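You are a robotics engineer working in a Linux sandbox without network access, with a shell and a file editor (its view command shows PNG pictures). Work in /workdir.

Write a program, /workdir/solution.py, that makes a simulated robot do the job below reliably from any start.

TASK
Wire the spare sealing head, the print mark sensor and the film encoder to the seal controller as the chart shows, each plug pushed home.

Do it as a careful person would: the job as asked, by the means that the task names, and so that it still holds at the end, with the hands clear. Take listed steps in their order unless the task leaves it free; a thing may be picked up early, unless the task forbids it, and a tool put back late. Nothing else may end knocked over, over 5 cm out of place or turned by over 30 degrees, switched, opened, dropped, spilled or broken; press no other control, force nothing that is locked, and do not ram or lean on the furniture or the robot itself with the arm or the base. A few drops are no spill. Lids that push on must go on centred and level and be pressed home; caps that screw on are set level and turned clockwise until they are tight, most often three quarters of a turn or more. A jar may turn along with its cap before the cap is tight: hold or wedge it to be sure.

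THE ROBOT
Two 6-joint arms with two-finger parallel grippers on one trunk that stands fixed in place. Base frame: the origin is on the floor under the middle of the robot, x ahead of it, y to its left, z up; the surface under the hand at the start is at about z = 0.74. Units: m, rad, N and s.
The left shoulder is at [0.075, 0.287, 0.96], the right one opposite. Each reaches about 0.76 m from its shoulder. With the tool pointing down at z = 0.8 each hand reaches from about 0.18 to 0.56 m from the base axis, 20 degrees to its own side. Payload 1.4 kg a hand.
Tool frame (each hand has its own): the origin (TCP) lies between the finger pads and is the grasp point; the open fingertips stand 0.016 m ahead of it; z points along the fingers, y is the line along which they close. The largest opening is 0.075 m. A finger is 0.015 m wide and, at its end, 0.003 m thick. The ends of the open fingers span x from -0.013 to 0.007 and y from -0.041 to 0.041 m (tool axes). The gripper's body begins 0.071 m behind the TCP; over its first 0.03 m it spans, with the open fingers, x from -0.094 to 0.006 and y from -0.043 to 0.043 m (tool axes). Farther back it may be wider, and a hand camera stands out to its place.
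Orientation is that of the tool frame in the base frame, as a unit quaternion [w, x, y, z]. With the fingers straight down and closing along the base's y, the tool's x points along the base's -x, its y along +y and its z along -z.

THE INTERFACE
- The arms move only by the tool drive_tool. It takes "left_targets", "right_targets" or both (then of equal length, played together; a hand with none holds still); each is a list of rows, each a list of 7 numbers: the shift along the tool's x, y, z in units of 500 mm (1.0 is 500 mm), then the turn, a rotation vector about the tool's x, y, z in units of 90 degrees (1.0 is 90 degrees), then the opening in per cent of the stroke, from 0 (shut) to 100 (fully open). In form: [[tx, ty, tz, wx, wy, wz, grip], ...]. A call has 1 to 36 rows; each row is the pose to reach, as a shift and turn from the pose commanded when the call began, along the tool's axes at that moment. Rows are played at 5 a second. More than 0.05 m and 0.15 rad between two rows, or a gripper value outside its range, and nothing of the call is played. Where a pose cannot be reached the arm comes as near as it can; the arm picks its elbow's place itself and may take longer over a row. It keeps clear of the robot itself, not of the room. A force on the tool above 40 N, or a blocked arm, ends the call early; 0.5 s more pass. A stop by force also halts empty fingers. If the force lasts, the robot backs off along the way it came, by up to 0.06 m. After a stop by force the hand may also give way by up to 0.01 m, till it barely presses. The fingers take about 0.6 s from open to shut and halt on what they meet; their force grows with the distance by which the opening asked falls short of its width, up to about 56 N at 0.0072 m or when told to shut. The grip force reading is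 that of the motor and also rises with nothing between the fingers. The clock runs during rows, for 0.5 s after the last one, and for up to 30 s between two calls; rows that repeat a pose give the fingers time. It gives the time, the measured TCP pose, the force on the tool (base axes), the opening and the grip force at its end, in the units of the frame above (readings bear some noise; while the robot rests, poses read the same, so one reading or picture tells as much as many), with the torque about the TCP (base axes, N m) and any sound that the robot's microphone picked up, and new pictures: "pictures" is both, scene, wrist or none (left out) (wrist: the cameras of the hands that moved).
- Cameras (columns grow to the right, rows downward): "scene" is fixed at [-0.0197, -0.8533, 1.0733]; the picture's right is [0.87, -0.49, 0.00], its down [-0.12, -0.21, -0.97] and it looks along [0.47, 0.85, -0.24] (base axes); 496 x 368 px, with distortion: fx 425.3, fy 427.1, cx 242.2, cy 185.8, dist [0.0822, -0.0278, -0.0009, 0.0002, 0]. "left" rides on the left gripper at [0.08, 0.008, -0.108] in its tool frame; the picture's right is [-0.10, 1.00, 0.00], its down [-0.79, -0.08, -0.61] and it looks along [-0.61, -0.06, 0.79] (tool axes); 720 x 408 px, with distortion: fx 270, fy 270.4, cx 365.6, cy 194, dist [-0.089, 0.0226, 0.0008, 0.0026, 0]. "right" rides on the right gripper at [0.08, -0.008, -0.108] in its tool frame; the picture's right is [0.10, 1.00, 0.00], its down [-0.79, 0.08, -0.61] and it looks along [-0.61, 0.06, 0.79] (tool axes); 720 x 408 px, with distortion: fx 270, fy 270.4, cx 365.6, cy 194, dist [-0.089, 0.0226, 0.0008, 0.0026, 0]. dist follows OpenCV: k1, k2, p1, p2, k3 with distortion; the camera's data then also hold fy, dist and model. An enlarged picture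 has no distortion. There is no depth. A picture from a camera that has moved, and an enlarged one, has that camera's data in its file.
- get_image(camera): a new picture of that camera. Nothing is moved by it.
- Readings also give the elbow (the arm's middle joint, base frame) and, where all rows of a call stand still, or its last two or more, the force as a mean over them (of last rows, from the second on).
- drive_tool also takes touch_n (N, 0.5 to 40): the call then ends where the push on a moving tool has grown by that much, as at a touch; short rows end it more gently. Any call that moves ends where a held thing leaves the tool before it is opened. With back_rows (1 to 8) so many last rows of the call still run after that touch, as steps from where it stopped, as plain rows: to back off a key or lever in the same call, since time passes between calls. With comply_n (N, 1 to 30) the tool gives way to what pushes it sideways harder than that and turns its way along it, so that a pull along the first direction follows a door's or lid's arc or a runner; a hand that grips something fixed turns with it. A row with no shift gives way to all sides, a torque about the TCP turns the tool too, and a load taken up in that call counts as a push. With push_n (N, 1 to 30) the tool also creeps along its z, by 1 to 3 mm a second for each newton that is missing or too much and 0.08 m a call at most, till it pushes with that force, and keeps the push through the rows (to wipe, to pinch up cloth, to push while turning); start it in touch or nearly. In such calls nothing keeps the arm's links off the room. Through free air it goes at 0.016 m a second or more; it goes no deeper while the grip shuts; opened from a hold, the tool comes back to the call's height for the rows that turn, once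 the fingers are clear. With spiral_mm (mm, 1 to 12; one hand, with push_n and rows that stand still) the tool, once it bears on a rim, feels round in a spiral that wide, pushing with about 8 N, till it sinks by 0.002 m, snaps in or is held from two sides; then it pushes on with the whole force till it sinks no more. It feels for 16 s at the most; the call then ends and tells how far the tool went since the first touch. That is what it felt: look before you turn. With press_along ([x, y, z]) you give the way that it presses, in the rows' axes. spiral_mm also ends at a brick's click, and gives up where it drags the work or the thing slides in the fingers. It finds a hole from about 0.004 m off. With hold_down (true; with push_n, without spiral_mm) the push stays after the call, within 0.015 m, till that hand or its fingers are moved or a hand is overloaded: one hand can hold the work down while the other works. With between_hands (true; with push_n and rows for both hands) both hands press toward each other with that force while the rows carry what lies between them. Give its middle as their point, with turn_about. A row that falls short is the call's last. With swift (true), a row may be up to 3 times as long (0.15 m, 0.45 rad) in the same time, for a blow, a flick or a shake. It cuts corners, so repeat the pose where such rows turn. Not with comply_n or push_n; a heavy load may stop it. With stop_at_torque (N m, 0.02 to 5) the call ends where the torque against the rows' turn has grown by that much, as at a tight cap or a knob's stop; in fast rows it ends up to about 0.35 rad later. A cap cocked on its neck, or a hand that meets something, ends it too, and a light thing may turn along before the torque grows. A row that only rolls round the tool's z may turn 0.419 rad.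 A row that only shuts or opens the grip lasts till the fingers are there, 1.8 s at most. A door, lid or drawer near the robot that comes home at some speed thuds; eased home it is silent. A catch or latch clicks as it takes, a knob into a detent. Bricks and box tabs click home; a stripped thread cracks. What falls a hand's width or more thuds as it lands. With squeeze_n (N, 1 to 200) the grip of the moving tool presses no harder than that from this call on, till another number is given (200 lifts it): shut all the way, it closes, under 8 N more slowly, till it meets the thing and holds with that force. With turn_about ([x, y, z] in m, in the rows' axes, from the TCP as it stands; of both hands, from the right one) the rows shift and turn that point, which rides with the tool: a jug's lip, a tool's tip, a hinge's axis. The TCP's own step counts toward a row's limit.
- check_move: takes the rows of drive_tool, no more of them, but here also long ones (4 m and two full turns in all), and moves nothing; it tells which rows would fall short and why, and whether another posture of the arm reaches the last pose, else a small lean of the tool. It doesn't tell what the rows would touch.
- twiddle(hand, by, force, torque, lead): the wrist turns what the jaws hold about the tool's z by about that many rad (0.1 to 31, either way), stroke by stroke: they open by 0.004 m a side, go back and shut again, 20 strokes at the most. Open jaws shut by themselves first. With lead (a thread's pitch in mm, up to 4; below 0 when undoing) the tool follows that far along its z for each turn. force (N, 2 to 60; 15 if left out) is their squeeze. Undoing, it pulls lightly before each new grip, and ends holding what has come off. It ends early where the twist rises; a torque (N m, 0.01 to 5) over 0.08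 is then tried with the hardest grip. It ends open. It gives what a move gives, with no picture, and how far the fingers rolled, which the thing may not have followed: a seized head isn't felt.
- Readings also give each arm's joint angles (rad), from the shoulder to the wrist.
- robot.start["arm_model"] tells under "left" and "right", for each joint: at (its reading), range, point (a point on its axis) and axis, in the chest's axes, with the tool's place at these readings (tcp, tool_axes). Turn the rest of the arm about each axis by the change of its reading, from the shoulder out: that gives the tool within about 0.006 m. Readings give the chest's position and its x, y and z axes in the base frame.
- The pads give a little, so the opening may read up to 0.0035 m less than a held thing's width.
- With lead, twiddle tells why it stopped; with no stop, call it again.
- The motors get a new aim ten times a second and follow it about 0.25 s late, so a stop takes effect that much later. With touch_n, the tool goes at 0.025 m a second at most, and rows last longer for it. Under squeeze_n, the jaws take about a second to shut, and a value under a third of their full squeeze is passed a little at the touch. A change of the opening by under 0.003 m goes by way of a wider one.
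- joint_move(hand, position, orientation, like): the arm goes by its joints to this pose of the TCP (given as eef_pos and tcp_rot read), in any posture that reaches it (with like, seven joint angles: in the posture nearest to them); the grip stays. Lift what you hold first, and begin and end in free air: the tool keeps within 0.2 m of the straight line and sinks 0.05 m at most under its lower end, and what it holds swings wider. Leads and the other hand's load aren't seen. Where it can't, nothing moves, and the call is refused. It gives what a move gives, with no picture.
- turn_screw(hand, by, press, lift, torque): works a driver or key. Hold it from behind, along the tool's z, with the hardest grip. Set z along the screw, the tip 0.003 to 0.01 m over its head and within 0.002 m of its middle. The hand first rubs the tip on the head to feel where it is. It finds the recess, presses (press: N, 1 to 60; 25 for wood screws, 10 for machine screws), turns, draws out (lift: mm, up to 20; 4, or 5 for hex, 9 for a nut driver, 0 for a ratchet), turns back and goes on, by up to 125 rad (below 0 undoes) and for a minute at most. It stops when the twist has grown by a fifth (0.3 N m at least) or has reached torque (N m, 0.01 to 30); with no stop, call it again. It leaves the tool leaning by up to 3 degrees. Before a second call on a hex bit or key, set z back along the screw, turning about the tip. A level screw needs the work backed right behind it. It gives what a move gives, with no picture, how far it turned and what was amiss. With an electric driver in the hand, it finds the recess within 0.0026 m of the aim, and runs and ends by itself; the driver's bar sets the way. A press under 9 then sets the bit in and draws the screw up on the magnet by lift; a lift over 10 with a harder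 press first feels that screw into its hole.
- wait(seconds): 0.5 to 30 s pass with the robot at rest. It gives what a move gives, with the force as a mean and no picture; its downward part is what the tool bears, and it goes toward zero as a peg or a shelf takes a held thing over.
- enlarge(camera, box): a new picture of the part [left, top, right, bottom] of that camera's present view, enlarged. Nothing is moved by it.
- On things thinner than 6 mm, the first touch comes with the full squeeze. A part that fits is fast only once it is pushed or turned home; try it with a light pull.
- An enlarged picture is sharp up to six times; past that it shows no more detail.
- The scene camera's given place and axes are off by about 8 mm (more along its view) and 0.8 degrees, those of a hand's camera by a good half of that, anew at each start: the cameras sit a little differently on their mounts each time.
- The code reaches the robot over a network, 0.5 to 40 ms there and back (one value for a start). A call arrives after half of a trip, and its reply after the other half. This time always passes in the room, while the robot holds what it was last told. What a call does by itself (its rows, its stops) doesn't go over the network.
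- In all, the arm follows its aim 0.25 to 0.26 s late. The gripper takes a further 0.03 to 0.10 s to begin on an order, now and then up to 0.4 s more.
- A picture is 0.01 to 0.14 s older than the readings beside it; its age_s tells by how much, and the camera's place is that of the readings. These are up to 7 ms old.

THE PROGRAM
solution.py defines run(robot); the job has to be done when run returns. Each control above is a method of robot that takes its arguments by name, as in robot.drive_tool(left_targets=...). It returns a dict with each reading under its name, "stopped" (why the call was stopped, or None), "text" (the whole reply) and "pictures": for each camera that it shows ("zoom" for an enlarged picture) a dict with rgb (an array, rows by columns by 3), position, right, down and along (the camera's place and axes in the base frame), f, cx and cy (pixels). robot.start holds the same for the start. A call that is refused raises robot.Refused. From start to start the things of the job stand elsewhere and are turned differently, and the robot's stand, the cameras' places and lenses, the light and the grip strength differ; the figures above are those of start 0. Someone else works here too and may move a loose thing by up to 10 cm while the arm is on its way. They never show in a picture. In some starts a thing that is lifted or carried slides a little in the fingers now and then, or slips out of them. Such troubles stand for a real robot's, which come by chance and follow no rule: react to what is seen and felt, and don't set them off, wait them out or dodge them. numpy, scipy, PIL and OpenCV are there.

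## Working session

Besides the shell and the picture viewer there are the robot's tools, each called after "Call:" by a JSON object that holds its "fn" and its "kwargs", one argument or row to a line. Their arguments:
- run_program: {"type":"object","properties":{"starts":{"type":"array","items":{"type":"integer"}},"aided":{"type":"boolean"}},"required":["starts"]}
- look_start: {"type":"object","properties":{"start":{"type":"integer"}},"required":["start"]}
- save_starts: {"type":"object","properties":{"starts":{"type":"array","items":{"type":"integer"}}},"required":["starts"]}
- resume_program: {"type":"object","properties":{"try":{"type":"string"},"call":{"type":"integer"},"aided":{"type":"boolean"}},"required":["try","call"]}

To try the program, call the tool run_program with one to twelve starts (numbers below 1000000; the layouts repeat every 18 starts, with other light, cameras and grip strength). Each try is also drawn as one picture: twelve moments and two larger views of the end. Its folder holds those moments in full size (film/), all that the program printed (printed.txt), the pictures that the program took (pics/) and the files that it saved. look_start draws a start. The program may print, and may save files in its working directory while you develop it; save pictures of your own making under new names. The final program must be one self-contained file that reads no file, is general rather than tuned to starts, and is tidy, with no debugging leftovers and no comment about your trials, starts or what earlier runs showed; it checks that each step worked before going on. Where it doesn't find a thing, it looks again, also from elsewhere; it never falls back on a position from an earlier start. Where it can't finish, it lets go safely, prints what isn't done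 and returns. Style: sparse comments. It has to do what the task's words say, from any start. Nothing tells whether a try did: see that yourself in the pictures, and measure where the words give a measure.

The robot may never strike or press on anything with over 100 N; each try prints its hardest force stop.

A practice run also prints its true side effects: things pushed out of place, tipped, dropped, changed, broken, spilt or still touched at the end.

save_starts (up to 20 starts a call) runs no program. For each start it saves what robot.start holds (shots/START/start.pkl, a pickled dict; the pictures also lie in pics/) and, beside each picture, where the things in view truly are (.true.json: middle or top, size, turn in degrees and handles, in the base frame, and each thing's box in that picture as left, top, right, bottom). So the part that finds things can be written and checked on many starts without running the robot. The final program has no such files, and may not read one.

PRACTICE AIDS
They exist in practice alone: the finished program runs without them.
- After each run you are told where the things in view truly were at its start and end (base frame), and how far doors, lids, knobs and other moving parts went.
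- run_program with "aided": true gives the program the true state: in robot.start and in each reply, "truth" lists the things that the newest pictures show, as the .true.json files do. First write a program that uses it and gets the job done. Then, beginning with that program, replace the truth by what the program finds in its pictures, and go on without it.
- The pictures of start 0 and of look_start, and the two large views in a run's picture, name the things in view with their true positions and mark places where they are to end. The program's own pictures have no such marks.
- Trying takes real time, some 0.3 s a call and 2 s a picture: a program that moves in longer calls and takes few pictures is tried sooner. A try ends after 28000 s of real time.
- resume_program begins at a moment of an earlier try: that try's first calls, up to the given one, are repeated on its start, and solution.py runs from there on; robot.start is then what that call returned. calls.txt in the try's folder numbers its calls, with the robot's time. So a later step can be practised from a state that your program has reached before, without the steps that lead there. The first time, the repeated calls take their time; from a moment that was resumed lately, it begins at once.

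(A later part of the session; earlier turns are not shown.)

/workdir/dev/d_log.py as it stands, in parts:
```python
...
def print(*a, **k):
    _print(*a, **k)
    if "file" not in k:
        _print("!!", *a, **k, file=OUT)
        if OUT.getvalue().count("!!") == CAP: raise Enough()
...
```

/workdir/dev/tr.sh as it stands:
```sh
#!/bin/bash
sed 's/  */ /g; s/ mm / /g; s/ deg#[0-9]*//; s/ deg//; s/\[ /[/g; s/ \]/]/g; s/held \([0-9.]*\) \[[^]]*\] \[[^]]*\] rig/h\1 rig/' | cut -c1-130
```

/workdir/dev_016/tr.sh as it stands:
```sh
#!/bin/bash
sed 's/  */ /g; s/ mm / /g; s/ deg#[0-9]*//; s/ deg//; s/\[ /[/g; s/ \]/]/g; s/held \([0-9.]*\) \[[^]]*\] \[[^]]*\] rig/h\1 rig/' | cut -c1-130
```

Call:
{"fn": "run_program", "kwargs": {
  "starts": [240,201,253,292,266,306,325,344,365,387,409,429]
}}

```text
start 240: the program ran to its end; ended at 539 s after 428 calls; force stops 0; side effects: none; picture: runs/025_start240/film.png
truly, at the start (base frame, m): green probe lead middle [0.396, -0.063, 0.743]; green plug middle [0.364, 0.162, 0.747], turned 9.0 degrees; green plug middle [0.433, -0.287, 0.747], turned -170.0 degrees; red heater lead middle [0.335, 0.012, 0.743]; red plug middle [0.344, 0.241, 0.748], turned -2.0 degrees; red plug middle [0.304, -0.215, 0.748], turned 168.0 degrees; blue encoder lead middle [0.274, -0.168, 0.743]; blue plug middle [0.291, 0.058, 0.747], turned -4.0 degrees; blue plug middle [0.256, -0.394, 0.747], turned 176.0 degrees; yellow eye lead middle [0.349, -0.209, 0.743]; yellow plug middle [0.361, 0.016, 0.747], turned -2.0 degrees; yellow plug middle [0.333, -0.433, 0.747], turned 176.0 degrees
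truly, at the end (base frame, m): green probe lead middle [0.413, 0.018, 0.759]; green plug middle [0.46, 0.115, 0.778], turned -90.0 degrees; green plug middle [0.46, -0.005, 0.778], turned -90.0 degrees; red heater lead middle [0.357, 0.054, 0.758]; red plug middle [0.463, 0.185, 0.778], turned -90.0 degrees; red plug middle [0.462, -0.075, 0.778], turned -90.0 degrees; blue encoder lead middle [0.36, -0.286, 0.763]; blue plug middle [0.459, -0.145, 0.778], turned -90.0 degrees; blue plug middle [0.459, -0.425, 0.778], turned -90.0 degrees; yellow eye lead middle [0.34, -0.266, 0.756]; yellow plug middle [0.458, -0.215, 0.778], turned -90.0 degrees; yellow plug middle [0.458, -0.322, 0.778], turned -90.0 degrees
seated 8 steps 11 t 539 real 1127

start 201: the program ran to its end; ended at 473 s after 370 calls; force stops 0; side effects: none; picture: runs/025_start201/film.png
truly, at the start (base frame, m): green probe lead middle [0.438, 0.156, 0.743]; green plug middle [0.44, 0.383, 0.747], turned 0.0 degrees; green plug middle [0.439, -0.071, 0.747], turned -178.0 degrees; red heater lead middle [0.344, 0.144, 0.743]; red plug middle [0.356, 0.373, 0.748], turned -3.0 degrees; red plug middle [0.331, -0.086, 0.748], turned 177.0 degrees; blue encoder lead middle [0.3, -0.01, 0.743]; blue plug middle [0.289, 0.216, 0.747], turned 3.0 degrees; blue plug middle [0.312, -0.237, 0.747], turned -177.0 degrees; yellow eye lead middle [0.409, -0.043, 0.743]; yellow plug middle [0.382, 0.18, 0.747], turned 8.0 degrees; yellow plug middle [0.444, -0.266, 0.747], turned -172.0 degrees; wiring chart middle [0.731, 0.17, 0.873], turned -106.0 degrees
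truly, at the end (base frame, m): green probe lead middle [0.342, 0.216, 0.758]; green plug middle [0.46, 0.265, 0.778], turned -90.0 degrees; green plug middle [0.46, 0.145, 0.778], turned -90.0 degrees; red heater lead middle [0.36, 0.201, 0.758]; red plug middle [0.462, 0.335, 0.778], turned -90.0 degrees; red plug middle [0.462, 0.075, 0.778], turned -90.0 degrees; blue encoder lead middle [0.36, -0.136, 0.763]; blue plug middle [0.46, 0.005, 0.778], turned -90.0 degrees; blue plug middle [0.459, -0.275, 0.778], turned -90.0 degrees; yellow eye lead middle [0.34, -0.118, 0.756]; yellow plug middle [0.458, -0.065, 0.778], turned -90.0 degrees; yellow plug middle [0.458, -0.172, 0.778], turned -90.0 degrees
seated 8 steps 11 t 473 real 1028

start 253: the program ran to its end; ended at 439 s after 319 calls; force stops 0; side effects: none; picture: runs/025_start253/film.png
truly, at the start (base frame, m): green probe lead middle [0.41, 0.036, 0.743]; green plug middle [0.374, 0.261, 0.747], turned 6.0 degrees; green plug middle [0.446, -0.189, 0.747], turned -171.0 degrees; red heater lead middle [0.385, 0.062, 0.745]; red plug middle [0.431, 0.286, 0.748], turned -11.0 degrees; red plug middle [0.343, -0.163, 0.748], turned 170.0 degrees; blue encoder lead middle [0.303, -0.179, 0.743]; blue plug middle [0.266, 0.044, 0.747], turned 9.0 degrees; blue plug middle [0.34, -0.403, 0.747], turned -171.0 degrees; yellow eye lead middle [0.355, -0.086, 0.743]; yellow plug middle [0.348, 0.138, 0.747], turned 2.0 degrees; yellow plug middle [0.364, -0.311, 0.747], turned -178.0 degrees
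truly, at the end (base frame, m): green probe lead middle [0.392, 0.071, 0.756]; green plug middle [0.46, 0.165, 0.778], turned -90.0 degrees; green plug middle [0.46, 0.045, 0.778], turned -90.0 degrees; red heater lead middle [0.357, 0.105, 0.758]; red plug middle [0.463, 0.235, 0.778], turned -90.0 degrees; red plug middle [0.462, -0.025, 0.778], turned -90.0 degrees; blue encoder lead middle [0.36, -0.236, 0.762]; blue plug middle [0.459, -0.095, 0.778], turned -90.0 degrees; blue plug middle [0.459, -0.375, 0.778], turned -90.0 degrees; yellow eye lead middle [0.34, -0.215, 0.756]; yellow plug middle [0.458, -0.165, 0.778], turned -90.0 degrees; yellow plug middle [0.458, -0.272, 0.778], turned -90.0 degrees
seated 8 steps 11 t 439 real 979

start 292: the program ran to its end; ended at 460 s after 354 calls; force stops 0; side effects: none; picture: runs/025_start292/film.png
truly, at the start (base frame, m): green probe lead middle [0.431, 0.082, 0.743]; green plug middle [0.417, 0.309, 0.747], turned 3.0 degrees; green plug middle [0.431, -0.145, 0.747], turned 171.0 degrees; red heater lead middle [0.312, 0.099, 0.743]; red plug middle [0.287, 0.327, 0.748], turned 6.0 degrees; red plug middle [0.337, -0.13, 0.748], turned -174.0 degrees; blue encoder lead middle [0.278, 0.017, 0.743]; blue plug middle [0.26, 0.243, 0.747], turned 5.0 degrees; blue plug middle [0.295, -0.209, 0.747], turned -175.0 degrees; yellow eye lead middle [0.441, -0.1, 0.744]; yellow plug middle [0.445, 0.124, 0.747], turned 1.0 degrees; yellow plug middle [0.44, -0.325, 0.747], turned 179.0 degrees
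truly, at the end (base frame, m): green probe lead middle [0.341, 0.212, 0.757]; green plug middle [0.46, 0.265, 0.778], turned -90.0 degrees; green plug middle [0.46, 0.145, 0.778], turned -90.0 degrees; red heater lead middle [0.356, 0.205, 0.762]; red plug middle [0.463, 0.335, 0.778], turned -90.0 degrees; red plug middle [0.463, 0.075, 0.778], turned -90.0 degrees; blue encoder lead middle [0.359, -0.136, 0.763]; blue plug middle [0.46, 0.005, 0.778], turned -90.0 degrees; blue plug middle [0.459, -0.275, 0.778], turned -90.0 degrees; yellow eye lead middle [0.34, -0.118, 0.756]; yellow plug middle [0.458, -0.065, 0.778], turned -90.0 degrees; yellow plug middle [0.458, -0.172, 0.778], turned -90.0 degrees
seated 8 steps 10 t 460 real 1012

start 266: the program ran to its end; ended at 540 s after 494 calls; force stops 0; side effects: none; picture: runs/025_start266/film.png
truly, at the start (base frame, m): green probe lead middle [0.479, -0.004, 0.743]; green plug middle [0.461, 0.222, 0.747], turned 5.0 degrees; green plug middle [0.497, -0.231, 0.747], turned -175.0 degrees; red heater lead middle [0.389, 0.009, 0.743]; red plug middle [0.386, 0.239, 0.748], turned 1.0 degrees; red plug middle [0.392, -0.22, 0.748], turned -179.0 degrees; blue encoder lead middle [0.324, -0.128, 0.743]; blue plug middle [0.342, 0.098, 0.747], turned -5.0 degrees; blue plug middle [0.306, -0.354, 0.747], turned 175.0 degrees; yellow eye lead middle [0.449, -0.08, 0.743]; yellow plug middle [0.416, 0.142, 0.747], turned 8.0 degrees; yellow plug middle [0.482, -0.303, 0.747], turned -172.0 degrees
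truly, at the end (base frame, m): green probe lead middle [0.391, 0.115, 0.758]; green plug middle [0.51, 0.165, 0.778], turned -90.0 degrees; green plug middle [0.51, 0.045, 0.778], turned -90.0 degrees; red heater lead middle [0.407, 0.104, 0.758]; red plug middle [0.513, 0.235, 0.778], turned -90.0 degrees; red plug middle [0.512, -0.025, 0.778], turned -90.0 degrees; blue encoder lead middle [0.409, -0.235, 0.762]; blue plug middle [0.509, -0.095, 0.778], turned -90.0 degrees; blue plug middle [0.509, -0.375, 0.778], turned -91.0 degrees; yellow eye lead middle [0.39, -0.218, 0.756]; yellow plug middle [0.508, -0.166, 0.778], turned -89.0 degrees; yellow plug middle [0.508, -0.272, 0.778], turned -90.0 degrees
seated 8 steps 11 t 540 real 1202

start 306: the program ran to its end; ended at 412 s after 315 calls; force stops 0; side effects: none; picture: runs/025_start306/film.png
truly, at the start (base frame, m): green probe lead middle [0.413, 0.049, 0.743]; green plug middle [0.4, 0.276, 0.747], turned 4.0 degrees; green plug middle [0.421, -0.178, 0.747], turned -179.0 degrees; red heater lead middle [0.322, 0.066, 0.744]; red plug middle [0.302, 0.294, 0.748], turned 4.0 degrees; red plug middle [0.376, -0.156, 0.748], turned -157.0 degrees; blue encoder lead middle [0.334, -0.174, 0.743]; blue plug middle [0.352, 0.052, 0.747], turned -9.0 degrees; blue plug middle [0.327, -0.401, 0.747], turned 178.0 degrees; yellow eye lead middle [0.434, -0.159, 0.743]; yellow plug middle [0.442, 0.065, 0.747], turned -2.0 degrees; yellow plug middle [0.424, -0.383, 0.747], turned 176.0 degrees; wiring chart middle [0.745, -0.175, 0.873], turned -78.0 degrees
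truly, at the end (base frame, m): green probe lead middle [0.35, 0.099, 0.759]; green plug middle [0.46, 0.165, 0.778], turned -90.0 degrees; green plug middle [0.46, 0.045, 0.778], turned -90.0 degrees; red heater lead middle [0.357, 0.106, 0.758]; red plug middle [0.463, 0.235, 0.778], turned -90.0 degrees; red plug middle [0.462, -0.025, 0.778], turned -90.0 degrees; blue encoder lead middle [0.36, -0.236, 0.763]; blue plug middle [0.459, -0.095, 0.778], turned -90.0 degrees; blue plug middle [0.459, -0.375, 0.778], turned -90.0 degrees; yellow eye lead middle [0.34, -0.216, 0.756]; yellow plug middle [0.458, -0.165, 0.778], turned -90.0 degrees; yellow plug middle [0.458, -0.272, 0.778], turned -90.0 degrees
seated 8 steps 10 t 411 real 918

start 325: the program ran to its end; ended at 484 s after 363 calls; force stops 0; side effects: none; picture: runs/025_start325/film.png
truly, at the start (base frame, m): green probe lead middle [0.41, 0.036, 0.743]; green plug middle [0.374, 0.261, 0.747], turned 6.0 degrees; green plug middle [0.446, -0.189, 0.747], turned -171.0 degrees; red heater lead middle [0.385, 0.062, 0.745]; red plug middle [0.431, 0.286, 0.748], turned -11.0 degrees; red plug middle [0.343, -0.163, 0.748], turned 170.0 degrees; blue encoder lead middle [0.303, -0.179, 0.743]; blue plug middle [0.266, 0.044, 0.747], turned 9.0 degrees; blue plug middle [0.34, -0.403, 0.747], turned -171.0 degrees; yellow eye lead middle [0.355, -0.086, 0.743]; yellow plug middle [0.348, 0.138, 0.747], turned 2.0 degrees; yellow plug middle [0.364, -0.311, 0.747], turned -178.0 degrees; wiring chart middle [0.733, 0.055, 0.873], turned -73.0 degrees
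truly, at the end (base frame, m): green probe lead middle [0.357, 0.071, 0.757]; green plug middle [0.46, 0.165, 0.778], turned -90.0 degrees; green plug middle [0.46, 0.045, 0.778], turned -90.0 degrees; red heater lead middle [0.356, 0.105, 0.761]; red plug middle [0.463, 0.235, 0.778], turned -90.0 degrees; red plug middle [0.462, -0.025, 0.778], turned -90.0 degrees; blue encoder lead middle [0.36, -0.236, 0.762]; blue plug middle [0.459, -0.095, 0.778], turned -90.0 degrees; blue plug middle [0.459, -0.375, 0.778], turned -90.0 degrees; yellow eye lead middle [0.34, -0.216, 0.756]; yellow plug middle [0.458, -0.165, 0.778], turned -90.0 degrees; yellow plug middle [0.458, -0.272, 0.778], turned -90.0 degrees
seated 8 steps 11 t 484 real 1037

start 344: the program ran to its end; ended at 501 s after 360 calls; force stops 0; side effects: none; picture: runs/025_start344/film.png
truly, at the start (base frame, m): green probe lead middle [0.428, 0.039, 0.743]; green plug middle [0.44, 0.265, 0.747], turned -3.0 degrees; green plug middle [0.417, -0.188, 0.747], turned 177.0 degrees; red heater lead middle [0.376, 0.174, 0.743]; red plug middle [0.413, 0.401, 0.748], turned -9.0 degrees; red plug middle [0.34, -0.053, 0.748], turned 171.0 degrees; blue encoder lead middle [0.295, 0.076, 0.743]; blue plug middle [0.288, 0.302, 0.747], turned 2.0 degrees; blue plug middle [0.303, -0.151, 0.747], turned -178.0 degrees; yellow eye lead middle [0.39, -0.084, 0.743]; yellow plug middle [0.361, 0.139, 0.748], turned 7.0 degrees; yellow plug middle [0.418, -0.307, 0.747], turned -173.0 degrees
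truly, at the end (base frame, m): green probe lead middle [0.346, 0.22, 0.758]; green plug middle [0.46, 0.265, 0.778], turned -90.0 degrees; green plug middle [0.46, 0.145, 0.778], turned -90.0 degrees; red heater lead middle [0.355, 0.205, 0.764]; red plug middle [0.462, 0.335, 0.778], turned -90.0 degrees; red plug middle [0.462, 0.075, 0.778], turned -90.0 degrees; blue encoder lead middle [0.359, -0.136, 0.763]; blue plug middle [0.459, 0.005, 0.778], turned -90.0 degrees; blue plug middle [0.459, -0.275, 0.778], turned -90.0 degrees; yellow eye lead middle [0.34, -0.118, 0.756]; yellow plug middle [0.458, -0.065, 0.778], turned -90.0 degrees; yellow plug middle [0.458, -0.172, 0.778], turned -90.0 degrees
Setback: there is no room to take the plug.
seated 8 steps 13 t 500 real 1066

start 365: the program ran to its end; ended at 473 s after 390 calls; force stops 0; side effects: none; picture: runs/025_start365/film.png
truly, at the start (base frame, m): green probe lead middle [0.451, 0.033, 0.744]; green plug middle [0.408, 0.255, 0.747], turned 9.0 degrees; green plug middle [0.48, -0.189, 0.747], turned -178.0 degrees; red heater lead middle [0.368, 0.103, 0.743]; red plug middle [0.339, 0.331, 0.748], turned 7.0 degrees; red plug middle [0.397, -0.125, 0.748], turned -173.0 degrees; blue encoder lead middle [0.327, -0.097, 0.743]; blue plug middle [0.341, 0.129, 0.747], turned -3.0 degrees; blue plug middle [0.314, -0.323, 0.747], turned 177.0 degrees; yellow eye lead middle [0.442, -0.082, 0.743]; yellow plug middle [0.501, 0.132, 0.747], turned -25.0 degrees; yellow plug middle [0.425, -0.306, 0.747], turned 178.0 degrees
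truly, at the end (base frame, m): green probe lead middle [0.397, 0.172, 0.759]; green plug middle [0.51, 0.215, 0.778], turned -90.0 degrees; green plug middle [0.51, 0.095, 0.778], turned -90.0 degrees; red heater lead middle [0.405, 0.153, 0.761]; red plug middle [0.512, 0.285, 0.778], turned -90.0 degrees; red plug middle [0.512, 0.025, 0.778], turned -90.0 degrees; blue encoder lead middle [0.41, -0.186, 0.763]; blue plug middle [0.509, -0.045, 0.778], turned -90.0 degrees; blue plug middle [0.509, -0.325, 0.778], turned -90.0 degrees; yellow eye lead middle [0.39, -0.166, 0.756]; yellow plug middle [0.508, -0.115, 0.778], turned -90.0 degrees; yellow plug middle [0.508, -0.222, 0.778], turned -90.0 degrees
seated 8 steps 10 t 472 real 1071

start 387: the program ran to its end; ended at 438 s after 345 calls; force stops 0; side effects: none; picture: runs/025_start387/film.png
truly, at the start (base frame, m): green probe lead middle [0.416, 0.059, 0.744]; green plug middle [0.414, 0.284, 0.747], turned 1.0 degrees; green plug middle [0.41, -0.165, 0.747], turned 179.0 degrees; red heater lead middle [0.346, 0.098, 0.743]; red plug middle [0.35, 0.328, 0.748], turned -1.0 degrees; red plug middle [0.341, -0.131, 0.748], turned 179.0 degrees; blue encoder lead middle [0.306, -0.214, 0.743]; blue plug middle [0.268, 0.009, 0.747], turned 10.0 degrees; blue plug middle [0.344, -0.438, 0.747], turned -170.0 degrees; yellow eye lead middle [0.424, -0.05, 0.744]; yellow plug middle [0.399, 0.17, 0.748], turned 12.0 degrees; yellow plug middle [0.445, -0.273, 0.747], turned -177.0 degrees
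truly, at the end (base frame, m): green probe lead middle [0.34, 0.111, 0.758]; green plug middle [0.46, 0.165, 0.778], turned -90.0 degrees; green plug middle [0.46, 0.045, 0.778], turned -90.0 degrees; red heater lead middle [0.356, 0.104, 0.758]; red plug middle [0.462, 0.235, 0.778], turned -90.0 degrees; red plug middle [0.462, -0.025, 0.778], turned -90.0 degrees; blue encoder lead middle [0.36, -0.236, 0.762]; blue plug middle [0.459, -0.095, 0.778], turned -90.0 degrees; blue plug middle [0.459, -0.375, 0.778], turned -90.0 degrees; yellow eye lead middle [0.34, -0.218, 0.756]; yellow plug middle [0.458, -0.165, 0.778], turned -90.0 degrees; yellow plug middle [0.457, -0.273, 0.778], turned -88.0 degrees
seated 8 steps 10 t 438 real 985

start 409: the program ran to its end; ended at 511 s after 430 calls; force stops 0; side effects: none; picture: runs/025_start409/film.png
truly, at the start (base frame, m): green probe lead middle [0.454, 0.083, 0.743]; green plug middle [0.445, 0.309, 0.747], turned 0.0 degrees; green plug middle [0.5, -0.137, 0.747], turned -163.0 degrees; red heater lead middle [0.389, 0.1, 0.743]; red plug middle [0.391, 0.33, 0.748], turned 0.0 degrees; red plug middle [0.387, -0.129, 0.748], turned 180.0 degrees; blue encoder lead middle [0.327, 0.069, 0.743]; blue plug middle [0.339, 0.295, 0.747], turned -3.0 degrees; blue plug middle [0.316, -0.157, 0.747], turned 177.0 degrees; yellow eye lead middle [0.424, -0.095, 0.743]; yellow plug middle [0.407, 0.13, 0.747], turned 5.0 degrees; yellow plug middle [0.443, -0.319, 0.747], turned -175.0 degrees
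truly, at the end (base frame, m): green probe lead middle [0.413, 0.187, 0.759]; green plug middle [0.51, 0.265, 0.778], turned -90.0 degrees; green plug middle [0.51, 0.145, 0.778], turned -90.0 degrees; red heater lead middle [0.405, 0.204, 0.758]; red plug middle [0.513, 0.335, 0.778], turned -90.0 degrees; red plug middle [0.512, 0.075, 0.778], turned -91.0 degrees; blue encoder lead middle [0.41, -0.136, 0.762]; blue plug middle [0.509, 0.005, 0.778], turned -90.0 degrees; blue plug middle [0.509, -0.275, 0.778], turned -90.0 degrees; yellow eye lead middle [0.39, -0.118, 0.756]; yellow plug middle [0.508, -0.065, 0.778], turned -89.0 degrees; yellow plug middle [0.508, -0.172, 0.778], turned -90.0 degrees
Setback: the plug does not go in.
seated 8 steps 11 t 510 real 1104

start 429: the program ran to its end; ended at 571 s after 458 calls; force stops 0; side effects: none; picture: runs/025_start429/film.png
truly, at the start (base frame, m): green probe lead middle [0.462, -0.11, 0.743]; green plug middle [0.463, 0.116, 0.747], turned 0.0 degrees; green plug middle [0.461, -0.337, 0.747], turned 180.0 degrees; red heater lead middle [0.374, -0.019, 0.743]; red plug middle [0.404, 0.208, 0.748], turned -5.0 degrees; red plug middle [0.337, -0.246, 0.748], turned 170.0 degrees; blue encoder lead middle [0.314, -0.119, 0.743]; blue plug middle [0.311, 0.107, 0.747], turned 1.0 degrees; blue plug middle [0.316, -0.346, 0.747], turned -179.0 degrees; yellow eye lead middle [0.407, -0.102, 0.743]; yellow plug middle [0.418, 0.12, 0.747], turned 4.0 degrees; yellow plug middle [0.391, -0.325, 0.747], turned 179.0 degrees
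truly, at the end (base frame, m): green probe lead middle [0.391, 0.113, 0.758]; green plug middle [0.51, 0.165, 0.778], turned -90.0 degrees; green plug middle [0.51, 0.045, 0.778], turned -90.0 degrees; red heater lead middle [0.407, 0.104, 0.758]; red plug middle [0.513, 0.235, 0.778], turned -90.0 degrees; red plug middle [0.512, -0.025, 0.778], turned -89.0 degrees; blue encoder lead middle [0.41, -0.233, 0.759]; blue plug middle [0.509, -0.095, 0.778], turned -90.0 degrees; blue plug middle [0.509, -0.375, 0.778], turned -90.0 degrees; yellow eye lead middle [0.389, -0.22, 0.757]; yellow plug middle [0.508, -0.165, 0.778], turned -90.0 degrees; yellow plug middle [0.507, -0.273, 0.778], turned -89.0 degrees
Setback: there is no room to take the plug.
Setback: there is no room to take the cable.
Setback: there is no room to take the plug.
Setback: there is no room to take the cable.
Setback: there is no room to take the plug.
Setback: there is no room to take the cable.
seated 8 steps 18 t 571 real 1237
```

```bash
cd /workdir; rm -rf dev_025; mkdir dev_025; cp dev/s[0-9]_*.py dev_025/; cd runs; grep -h "anew" 025_*/trace.txt | wc -l; grep -h "anew" 025_*/trace.txt | grep -v None | head -3; grep -h "trouble" 025_*/trace.txt | wc -l; grep -h "down miss" 025_*/trace.txt | sed 's/.*\[//; s/\]//' | python -c "
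import sys,numpy as np
M=np.array([l.split() for l in sys.stdin],float); print(len(M)); print(np.percentile(M,[0,5,50,95,100],axis=0).round(1))"; grep -h "inspect" 025_*/trace.txt | sed -E 's/.*inspect \S+ \S+ \S+ \[ *([-0-9.]+).*/\1/' | sort -n | head -6 | tr '\n' ' '; echo; cd ../dev; sed -i 's/rig \\d+ tip/rig tip/' stats.py; python stats.py 025 | cut -c1-330; grep -v "trouble" ../runs/025_start429/trace.txt | ./tr.sh | grep -E "STEP|!!|survey" | cut -c1-125 | head -24
```

```text
24
24
133
[[ -4.9  -2.5 -22.8]
 [ -4.2  -1.3  -5.1]
 [ -1.3   0.3  -1.9]
 [  0.3   1.8  -0.2]
 [  1.6   3.6   1.2]]
-0.2 -0.2 -0.1 -0.1 -0.1 -0.1 
#18 survey y(133,-267,-90) b(207,-286,-90) b(213,170,90) y(106,185,90) g(63,-277,-90) g(61,179,84) r(184,-181,-96) r(121,269,
#18 STEP draw_out green t=27
#36 survey y(133,-267,-90) b(207,-286,-90) b(213,166,90) y(106,183,90) g(85,78,-84) r(186,-183,-96) r(121,267,84) g(79,532,72
#36 STEP draw_out ('green', 'yellow') t=60
#60 survey y(120,-84,90) b(207,-284,-90) b(213,166,90) g(85,80,-84) r(186,-183,-96) r(121,267,84) y(78,-535,-66) g(80,535,72)
#60 STEP connect 105 t=105
#114 survey b(207,-285,-90) b(213,167,90) y(120,-83,90) r(120,267,84) r(186,-183,-96) y(78,-535,-72) g(94,477,72) 
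#114 STEP connect 35 t=162
#169 survey b(222,206,66) y(107,-74,90) y(81,-528,-78) g(96,473,72) r(102,297,48) b(10,-84,-72) 
#169 STEP connect 225 t=226
#197 survey y(107,-74,90) b(239,201,72) y(81,-528,-78) r(104,299,48) b(14,-81,-72) 
#197 STEP connect 295 t=262
#227 survey b(239,202,72) y(107,-74,90) y(81,-528,-78) b(14,-82,-72) 
#227 STEP draw_out blue t=297
!! Setback: there is no room to take the plug.
!! Setback: there is no room to take the cable.
#229 survey b(239,202,72) y(107,-74,90) y(81,-528,-78) b(10,-84,-72) 
#229 STEP draw_out blue t=297
!! Setback: there is no room to take the plug.
!! Setback: there is no room to take the cable.
#231 survey b(240,200,72) y(107,-74,90) y(81,-528,-78) b(14,-81,-72) 
#231 STEP draw_out blue t=297
!! Setback: there is no room to take the plug.
!! Setback: there is no room to take the cable.Traceback (most recent call last):
  File "/workdir/dev/stats.py", line 18, in <module>
    rows.append((f.split('/')[3],c,ent,len(re.findall(r'press \[12',blk)),n[-1]-n[0],float(h.group(1)),float(h.group(3)),float(h.group(4))))
                                                                                           ^^^^^^^
AttributeError: 'NoneType' object has no attribute 'group'
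```

```bash
cd /workdir/dev && cat final.sh && ./final.sh && wc -l /workdir/solution.py && sed -n 1,260p /workdir/solution.py
```

```text
#!/bin/bash
cd /workdir/dev; cat s[0-9]_*.py | grep -v -E '^\s*log\(' > ../solution.py; python -m py_compile ../solution.py && wc -l ../solution.py
python - <<'P'
import ast,builtins,collections
src=open('/workdir/solution.py').read(); T=ast.parse(src)
loads=collections.Counter(n.id for n in ast.walk(T) if isinstance(n,ast.Name) and isinstance(n.ctx,ast.Load))
attrs=collections.Counter(n.attr for n in ast.walk(T) if isinstance(n,ast.Attribute) and isinstance(n.ctx,ast.Load))
defined=set(dir(builtins))
for n in ast.walk(T):
    if isinstance(n,(ast.FunctionDef,ast.ClassDef)):
        defined.add(n.name)
        if not loads[n.name] and not attrs[n.name] and n.name not in('run','__init__'): print('unused def',n.name)
    if isinstance(n,ast.alias):
        defined.add(n.asname or n.name)
        if not loads[n.asname or n.name]: print('unused import',n.name)
    if isinstance(n,ast.arg): defined.add(n.arg)
    if isinstance(n,ast.ExceptHandler) and n.name: defined.add(n.name)
    if isinstance(n,ast.Name) and isinstance(n.ctx,ast.Store):
        defined.add(n.id)
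        if not loads[n.id] and n.id!='_': print('unused name',n.id,n.lineno)
    if isinstance(n,ast.Attribute) and isinstance(n.ctx,ast.Store) and not attrs[n.attr]: print('unused attr',n.attr)
    if isinstance(n,ast.FunctionDef):
        L={m.id for m in ast.walk(n) if isinstance(m,ast.Name) and isinstance(m.ctx,ast.Load)}
        S={m.id for m in ast.walk(n) if isinstance(m,ast.Name) and isinstance(m.ctx,ast.Store)}|{a.arg for a in n.args.args}
        if S-L-{'_','self'}: print('unused in',n.name,S-L-{'_','self'})
print('undefined',[k for k in loads if k not in defined])
print('long lines',[(i+1,len(l)) for i,l in enumerate(src.split('\n')) if len(l)>125])
P
1534 ../solution.py
undefined []
long lines []
1534 /workdir/solution.py
"""Wires the sealing head, the mark sensor and the encoder to the seal controller.

The arms' readings are degrees off, so every step is steered by the hand's camera:
edge models of the socket faces, the plugs and the fingertips are fitted to its pictures.
"""
from collections import Counter, defaultdict, namedtuple
from contextlib import suppress
from functools import lru_cache
from itertools import product

import cv2
import numpy as np
from scipy.spatial.transform import Rotation

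TABLE = 0.74
MM = 0.001
DEG = np.pi / 180
HANDS = ("left", "right")
COLOURS = ("red", "green", "blue", "yellow")


# ---------------------------------------------------------------- poses

def rot(vector):
    return cv2.Rodrigues(np.array(vector, float))[0]


def rotvec(matrix):
    return Rotation.from_matrix(matrix).as_rotvec()


def pose(position=(0, 0, 0), turn=np.eye(3)):
    T = np.eye(4)
    T[:3, :3], T[:3, 3] = turn, position
    return T


def inv(T):
    return pose(-T[:3, :3].T @ T[:3, 3], T[:3, :3].T)


def twist(x):
    return pose(x[:3], rot(x[3:6]))


def untwist(T):
    return np.r_[T[:3, 3], rotvec(T[:3, :3])]


def flat(x, y, z, yaw):
    return pose((x, y, z), rot((0, 0, yaw)))


def raised(T, height):
    return pose((0, 0, height)) @ T


def apply(T, points):
    return np.asarray(points, float) @ T[:3, :3].T + T[:3, 3]


def unit(v):
    return v / (np.linalg.norm(v, axis=-1, keepdims=True) + 1e-12)


def heading(T):
    return np.arctan2(T[1, 0], T[0, 0])


def wrap(angle):
    return (angle + np.pi) % (2 * np.pi) - np.pi


def leaning(tilt):
    """The tool's axes with the fingers pointing down and, by tilt, along +x."""
    return rot((0, -tilt, 0)) @ np.diag([-1.0, 1.0, -1.0])


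def jacobian(function, x, step=1e-5):
    y = function(x)
    return y, np.stack([(function(x + step * e) - y) / step for e in np.eye(len(x))], -1)


# ---------------------------------------------------------------- pictures

class Shot:
    """A picture with its lens; points are given in the camera's axes."""

    def __init__(self, picture, gains=1.0):
        self.rgb = np.minimum(picture["rgb"] * np.float32(gains), 255).astype(np.float32)
        self.image = cv2.GaussianBlur(self.rgb, (0, 0), 0.7)
        self.light = cv2.GaussianBlur((self.rgb / 255) ** 2.2, (0, 0), 0.7)
        self.size = np.array(self.rgb.shape[1::-1])
        self.f = np.array([picture["f"], picture.get("fy", picture["f"])])
        self.centre = np.array([picture["cx"], picture["cy"]])
        self.dist = np.array(picture.get("dist", np.zeros(5)), float)
        self.hidden = np.zeros(self.rgb.shape[:2], np.uint8)
        axes = np.stack([picture[k] for k in ("right", "down", "along")], 1)
        self.camera = self.read = pose(picture["position"], Rotation.from_matrix(axes).as_matrix())

    def pixels(self, points):
        depth = np.maximum(points[..., 2], 1e-3)
        x, y = np.clip(points[..., 0] / depth, -3, 3), np.clip(points[..., 1] / depth, -3, 3)
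        k1, k2, p1, p2, k3 = self.dist
        r = x * x + y * y
        g = 1 + r * (k1 + r * (k2 + r * k3))
        u = x * g + 2 * p1 * x * y + p2 * (r + 2 * x * x)
        v = y * g + 2 * p2 * x * y + p1 * (r + 2 * y * y)
        return np.stack([u, v], -1) * self.f + self.centre

    def inside(self, pixels, margin=2):
        return np.all((pixels >= margin) & (pixels <= self.size - 1 - margin), -1)

    def open_at(self, pixels):
        return self.inside(pixels) & (self.sample(pixels, self.hidden) == 0)

    def sample(self, pixels, image=None):
        image = self.image if image is None else image
        count = pixels.size // 2
        grid = np.resize(pixels.astype(np.float32), (count // 1000 + 1, 1000, 2))
        out = cv2.remap(image, grid, None, cv2.INTER_LINEAR, borderMode=cv2.BORDER_REPLICATE)
        return out.reshape((-1,) + image.shape[2:])[:count].reshape(pixels.shape[:-1] + image.shape[2:])

    def profiles(self, points, ways, reach):
        """Light along lines across model points, whose ways are their outward and tangent directions."""
        at = self.pixels(points)
        along = unit(self.pixels(points + 1e-4 * ways[:, 1]) - at)
        across = along[:, ::-1] * [1, -1]
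        across *= np.sign(np.sum(across * (self.pixels(points + 1e-4 * ways[:, 0]) - at), 1))[:, None]
        line = at[:, None] + np.arange(-reach, reach + 1)[:, None] * across[:, None]
        return at, across, sum(self.sample(line + k * along[:, None], self.light) for k in (-1, 0, 1)) / 3

    def find_edges(self, points, ways, change, reach, least):
        """Seeks steps of the given colour from inside to outside: their pixels, directions and relative sizes."""
        at, across, profile = self.profiles(points, ways, reach + 2)
        step = np.einsum("nkc,nc->nk", profile[:, 2:] - profile[:, :-2], change)
        shift, size = best_peaks(step, 0.5 * step[:, 1:-1] / (profile[:, 2:-2].mean(2) + 0.01))
        return at + shift[:, None] * across, across, size * (size > least) * self.open_at(at)


def best_peaks(step, worth):
    """In each row the offset from the middle of the best peak, near ones preferred, and its worth."""
    reach = worth.shape[1] // 2
    worth = worth * (step[:, 1:-1] >= step[:, :-2]) * (step[:, 1:-1] > step[:, 2:])
    best = np.argmax(worth * np.exp(-0.5 * (np.arange(-reach, reach + 1) / (reach + 0.5)) ** 2), 1)
    rows = np.arange(len(step))
    a, b, c = (step[rows, best + k] for k in range(3))
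    return best - reach + np.clip(0.5 * (a - c) / np.minimum(a - 2 * b + c, -1e-9), -0.5, 0.5), worth[rows, best]


def fit_edges(measure, prior, reaches, start=None):
    """Robust least squares of unknowns with zero mean and the given covariance.

    measure(x, reach) gives a function of x for the pixel residuals, and their weights.
    """
    information = np.linalg.inv(prior)
    x = np.zeros(len(prior)) if start is None else start.copy()
    for reach in reaches:
        residuals, weights = measure(x, reach)
        for scale in (0.6, 0.35, 0.25):
            r, J = jacobian(residuals, x)
            w = weights / (1 + (r / max(0.6, scale * reach)) ** 2) ** 2
            H = J.T @ (J * w[:, None]) + information
            x = x - np.linalg.solve(H, J.T @ (w * r) + information @ x)
    return x, np.linalg.inv(H), np.where(weights > 0, residuals(x), np.inf)


# ---------------------------------------------------------------- the devices

# The rig's frame lies on the controller's face at socket height: x into it, y to the left, z up. Sizes in mm.
SOCKET_Z = 37.5
PAINT = {"red": (160, 35, 35), "green": (40, 105, 55), "blue": (40, 75, 150), "yellow": (185, 140, 30),
         "white": (165, 163, 158), "plate": (140, 140, 140), "grey": (95, 97, 100), "black": (35, 35, 35)}
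DEVICES = {
    "head": dict(paint="red", y=260, half=74, top=60, sockets={"red": 295, "green": 225}),
    "controller": dict(paint="white", y=0, half=146, top=40,
                       sockets={"green": 105, "red": 35, "blue": -35, "yellow": -105}),
    "sensor": dict(paint="black", y=-212, half=34, top=60, sockets={"yellow": -212}),
    "encoder": dict(paint="grey", y=-314.7, half=38, top=65, sockets={"blue": -314.7}),
}
HOLES = {"red": ((-9.5, 9.5), 3.1), "green": ((0,), 2.4), "yellow": ((0,), 3.45)}
SLOT = (6.8, 4.85)


def face_edges():
    """Edge points of the faces: places, outward and tangent directions, colour steps, least sizes."""
    rows = []

    def add(y, z, ny, nz, inner, outer):
        change = np.square(PAINT[outer]) - np.square(PAINT[inner])
        size = np.linalg.norm(change)
        if size > 1000:
            rows.append((0, y * MM, z * MM, 0, ny, nz, 0, -nz, ny, *(change / size), min(0.08, size / 400000)))

    def oblong(y, half, low, high, inner, below, beside, above, inset=0.0):
        for t in np.linspace(inset + 1 - half, half - inset - 1, int(half * 0.6) + 1):
            if below:
                add(y + t, low, 0, -1, inner, below)
            if above:
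                add(y + t, high, 0, 1, inner, above)
        for t in np.linspace(low + inset + 1, high - inset - 1, int((high - low) * 0.4) + 1):
            for side in (-1, 1):
                add(y + side * half, t, side, 0, inner, beside)

    for device in DEVICES.values():
        body = device["paint"]
        for colour, y in device["sockets"].items():
            oblong(y, 24, -15.8, 16.1, "plate", body, body, None, 2.5)
            oblong(y, 28, 18.2, 21.2, colour, body, body, "white")
            oblong(y, 28, 21.2, 33.85, "white", None, body, body)
            if colour == "blue":
                oblong(y, SLOT[0], -SLOT[1], SLOT[1], "black", "plate", "plate", "plate")
                continue
            centres, radius = HOLES[colour]
            for centre in centres:
                for a in np.arange(12) * 30 * DEG:
                    add(y + centre + radius * np.cos(a), radius * np.sin(a), np.cos(a), np.sin(a), "black", "plate")
    rows = np.array(rows)
    return rows[:, :3], rows[:, 3:9].reshape(-1, 2, 3), rows[:, 9:12], rows[:, 12]


def relief(image, valid):
    """Local contrast of a face drawn at 2 mm a pixel, with the colours stressed."""
    image, valid = np.log(image + 12), valid.astype(np.float32)
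    image = (image + 2 * (image - image.mean(2, keepdims=True))) * valid[..., None]
    fine, coarse = (cv2.GaussianBlur(image, (0, 0), s) / (cv2.GaussianBlur(valid, (0, 0), s)[..., None] + 1e-4)
                    for s in (1, 5))
    return (fine - coarse) * valid[..., None]


def face_drawing(device):
    y, z = np.meshgrid(np.arange(device["half"], -device["half"], -0.5) - 0.25, np.arange(36, -36, -0.5) - 0.25)
    image = np.zeros(y.shape + (3,), np.float32) + np.float32(PAINT[device["paint"]])
    for colour, middle in device["sockets"].items():
        d = np.abs(y + device["y"] - middle)
        image[(d < 24) & (np.abs(z) < 16)] = PAINT["plate"]
        image[(d < 28) & (z > 18) & (z < 34)] = PAINT["white"]
        image[(d < 28) & (z > 18) & (z < 21)] = PAINT[colour]
        image[(d < (13 if colour == "yellow" else 23)) & (z > 23) & (z < 31)] = PAINT["grey"]
        if colour == "blue":
            image[(d < SLOT[0]) & (np.abs(z) < SLOT[1])] = PAINT["black"]
        else:
            image[np.hypot(d - HOLES[colour][0][-1], z) < HOLES[colour][1]] = PAINT["black"]
    image = cv2.resize(image, None, fx=0.25, fy=0.25, interpolation=cv2.INTER_AREA)
    return relief(image, np.ones(image.shape[:2]))


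FACE_POINTS, FACE_WAYS, FACE_STEPS, FACE_LEAST = face_edges()
DRAWINGS = {name: face_drawing(device) for name, device in DEVICES.items()}


def match_face(shot, name, guess, wide, high):
    """Slides a device's face within its plane; gives the best likeness and the rig's pose in the camera."""
    drawing = DRAWINGS[name]
    rows, columns = drawing.shape[0] + 2 * high, drawing.shape[1] + 2 * wide
    y, z = np.meshgrid(DEVICES[name]["y"] + columns - 1 - 2 * np.arange(columns), rows - 1 - 2 * np.arange(rows))
    at = shot.pixels(apply(guess, np.stack([0 * y, y, z], -1) * MM))
    view = relief(shot.sample(at), shot.open_at(at))
    view += np.random.default_rng(0).normal(0, 0.02, view.shape).astype(np.float32)
    _, likeness, _, (i, j) = cv2.minMaxLoc(cv2.matchTemplate(view, drawing, cv2.TM_CCOEFF_NORMED))
```

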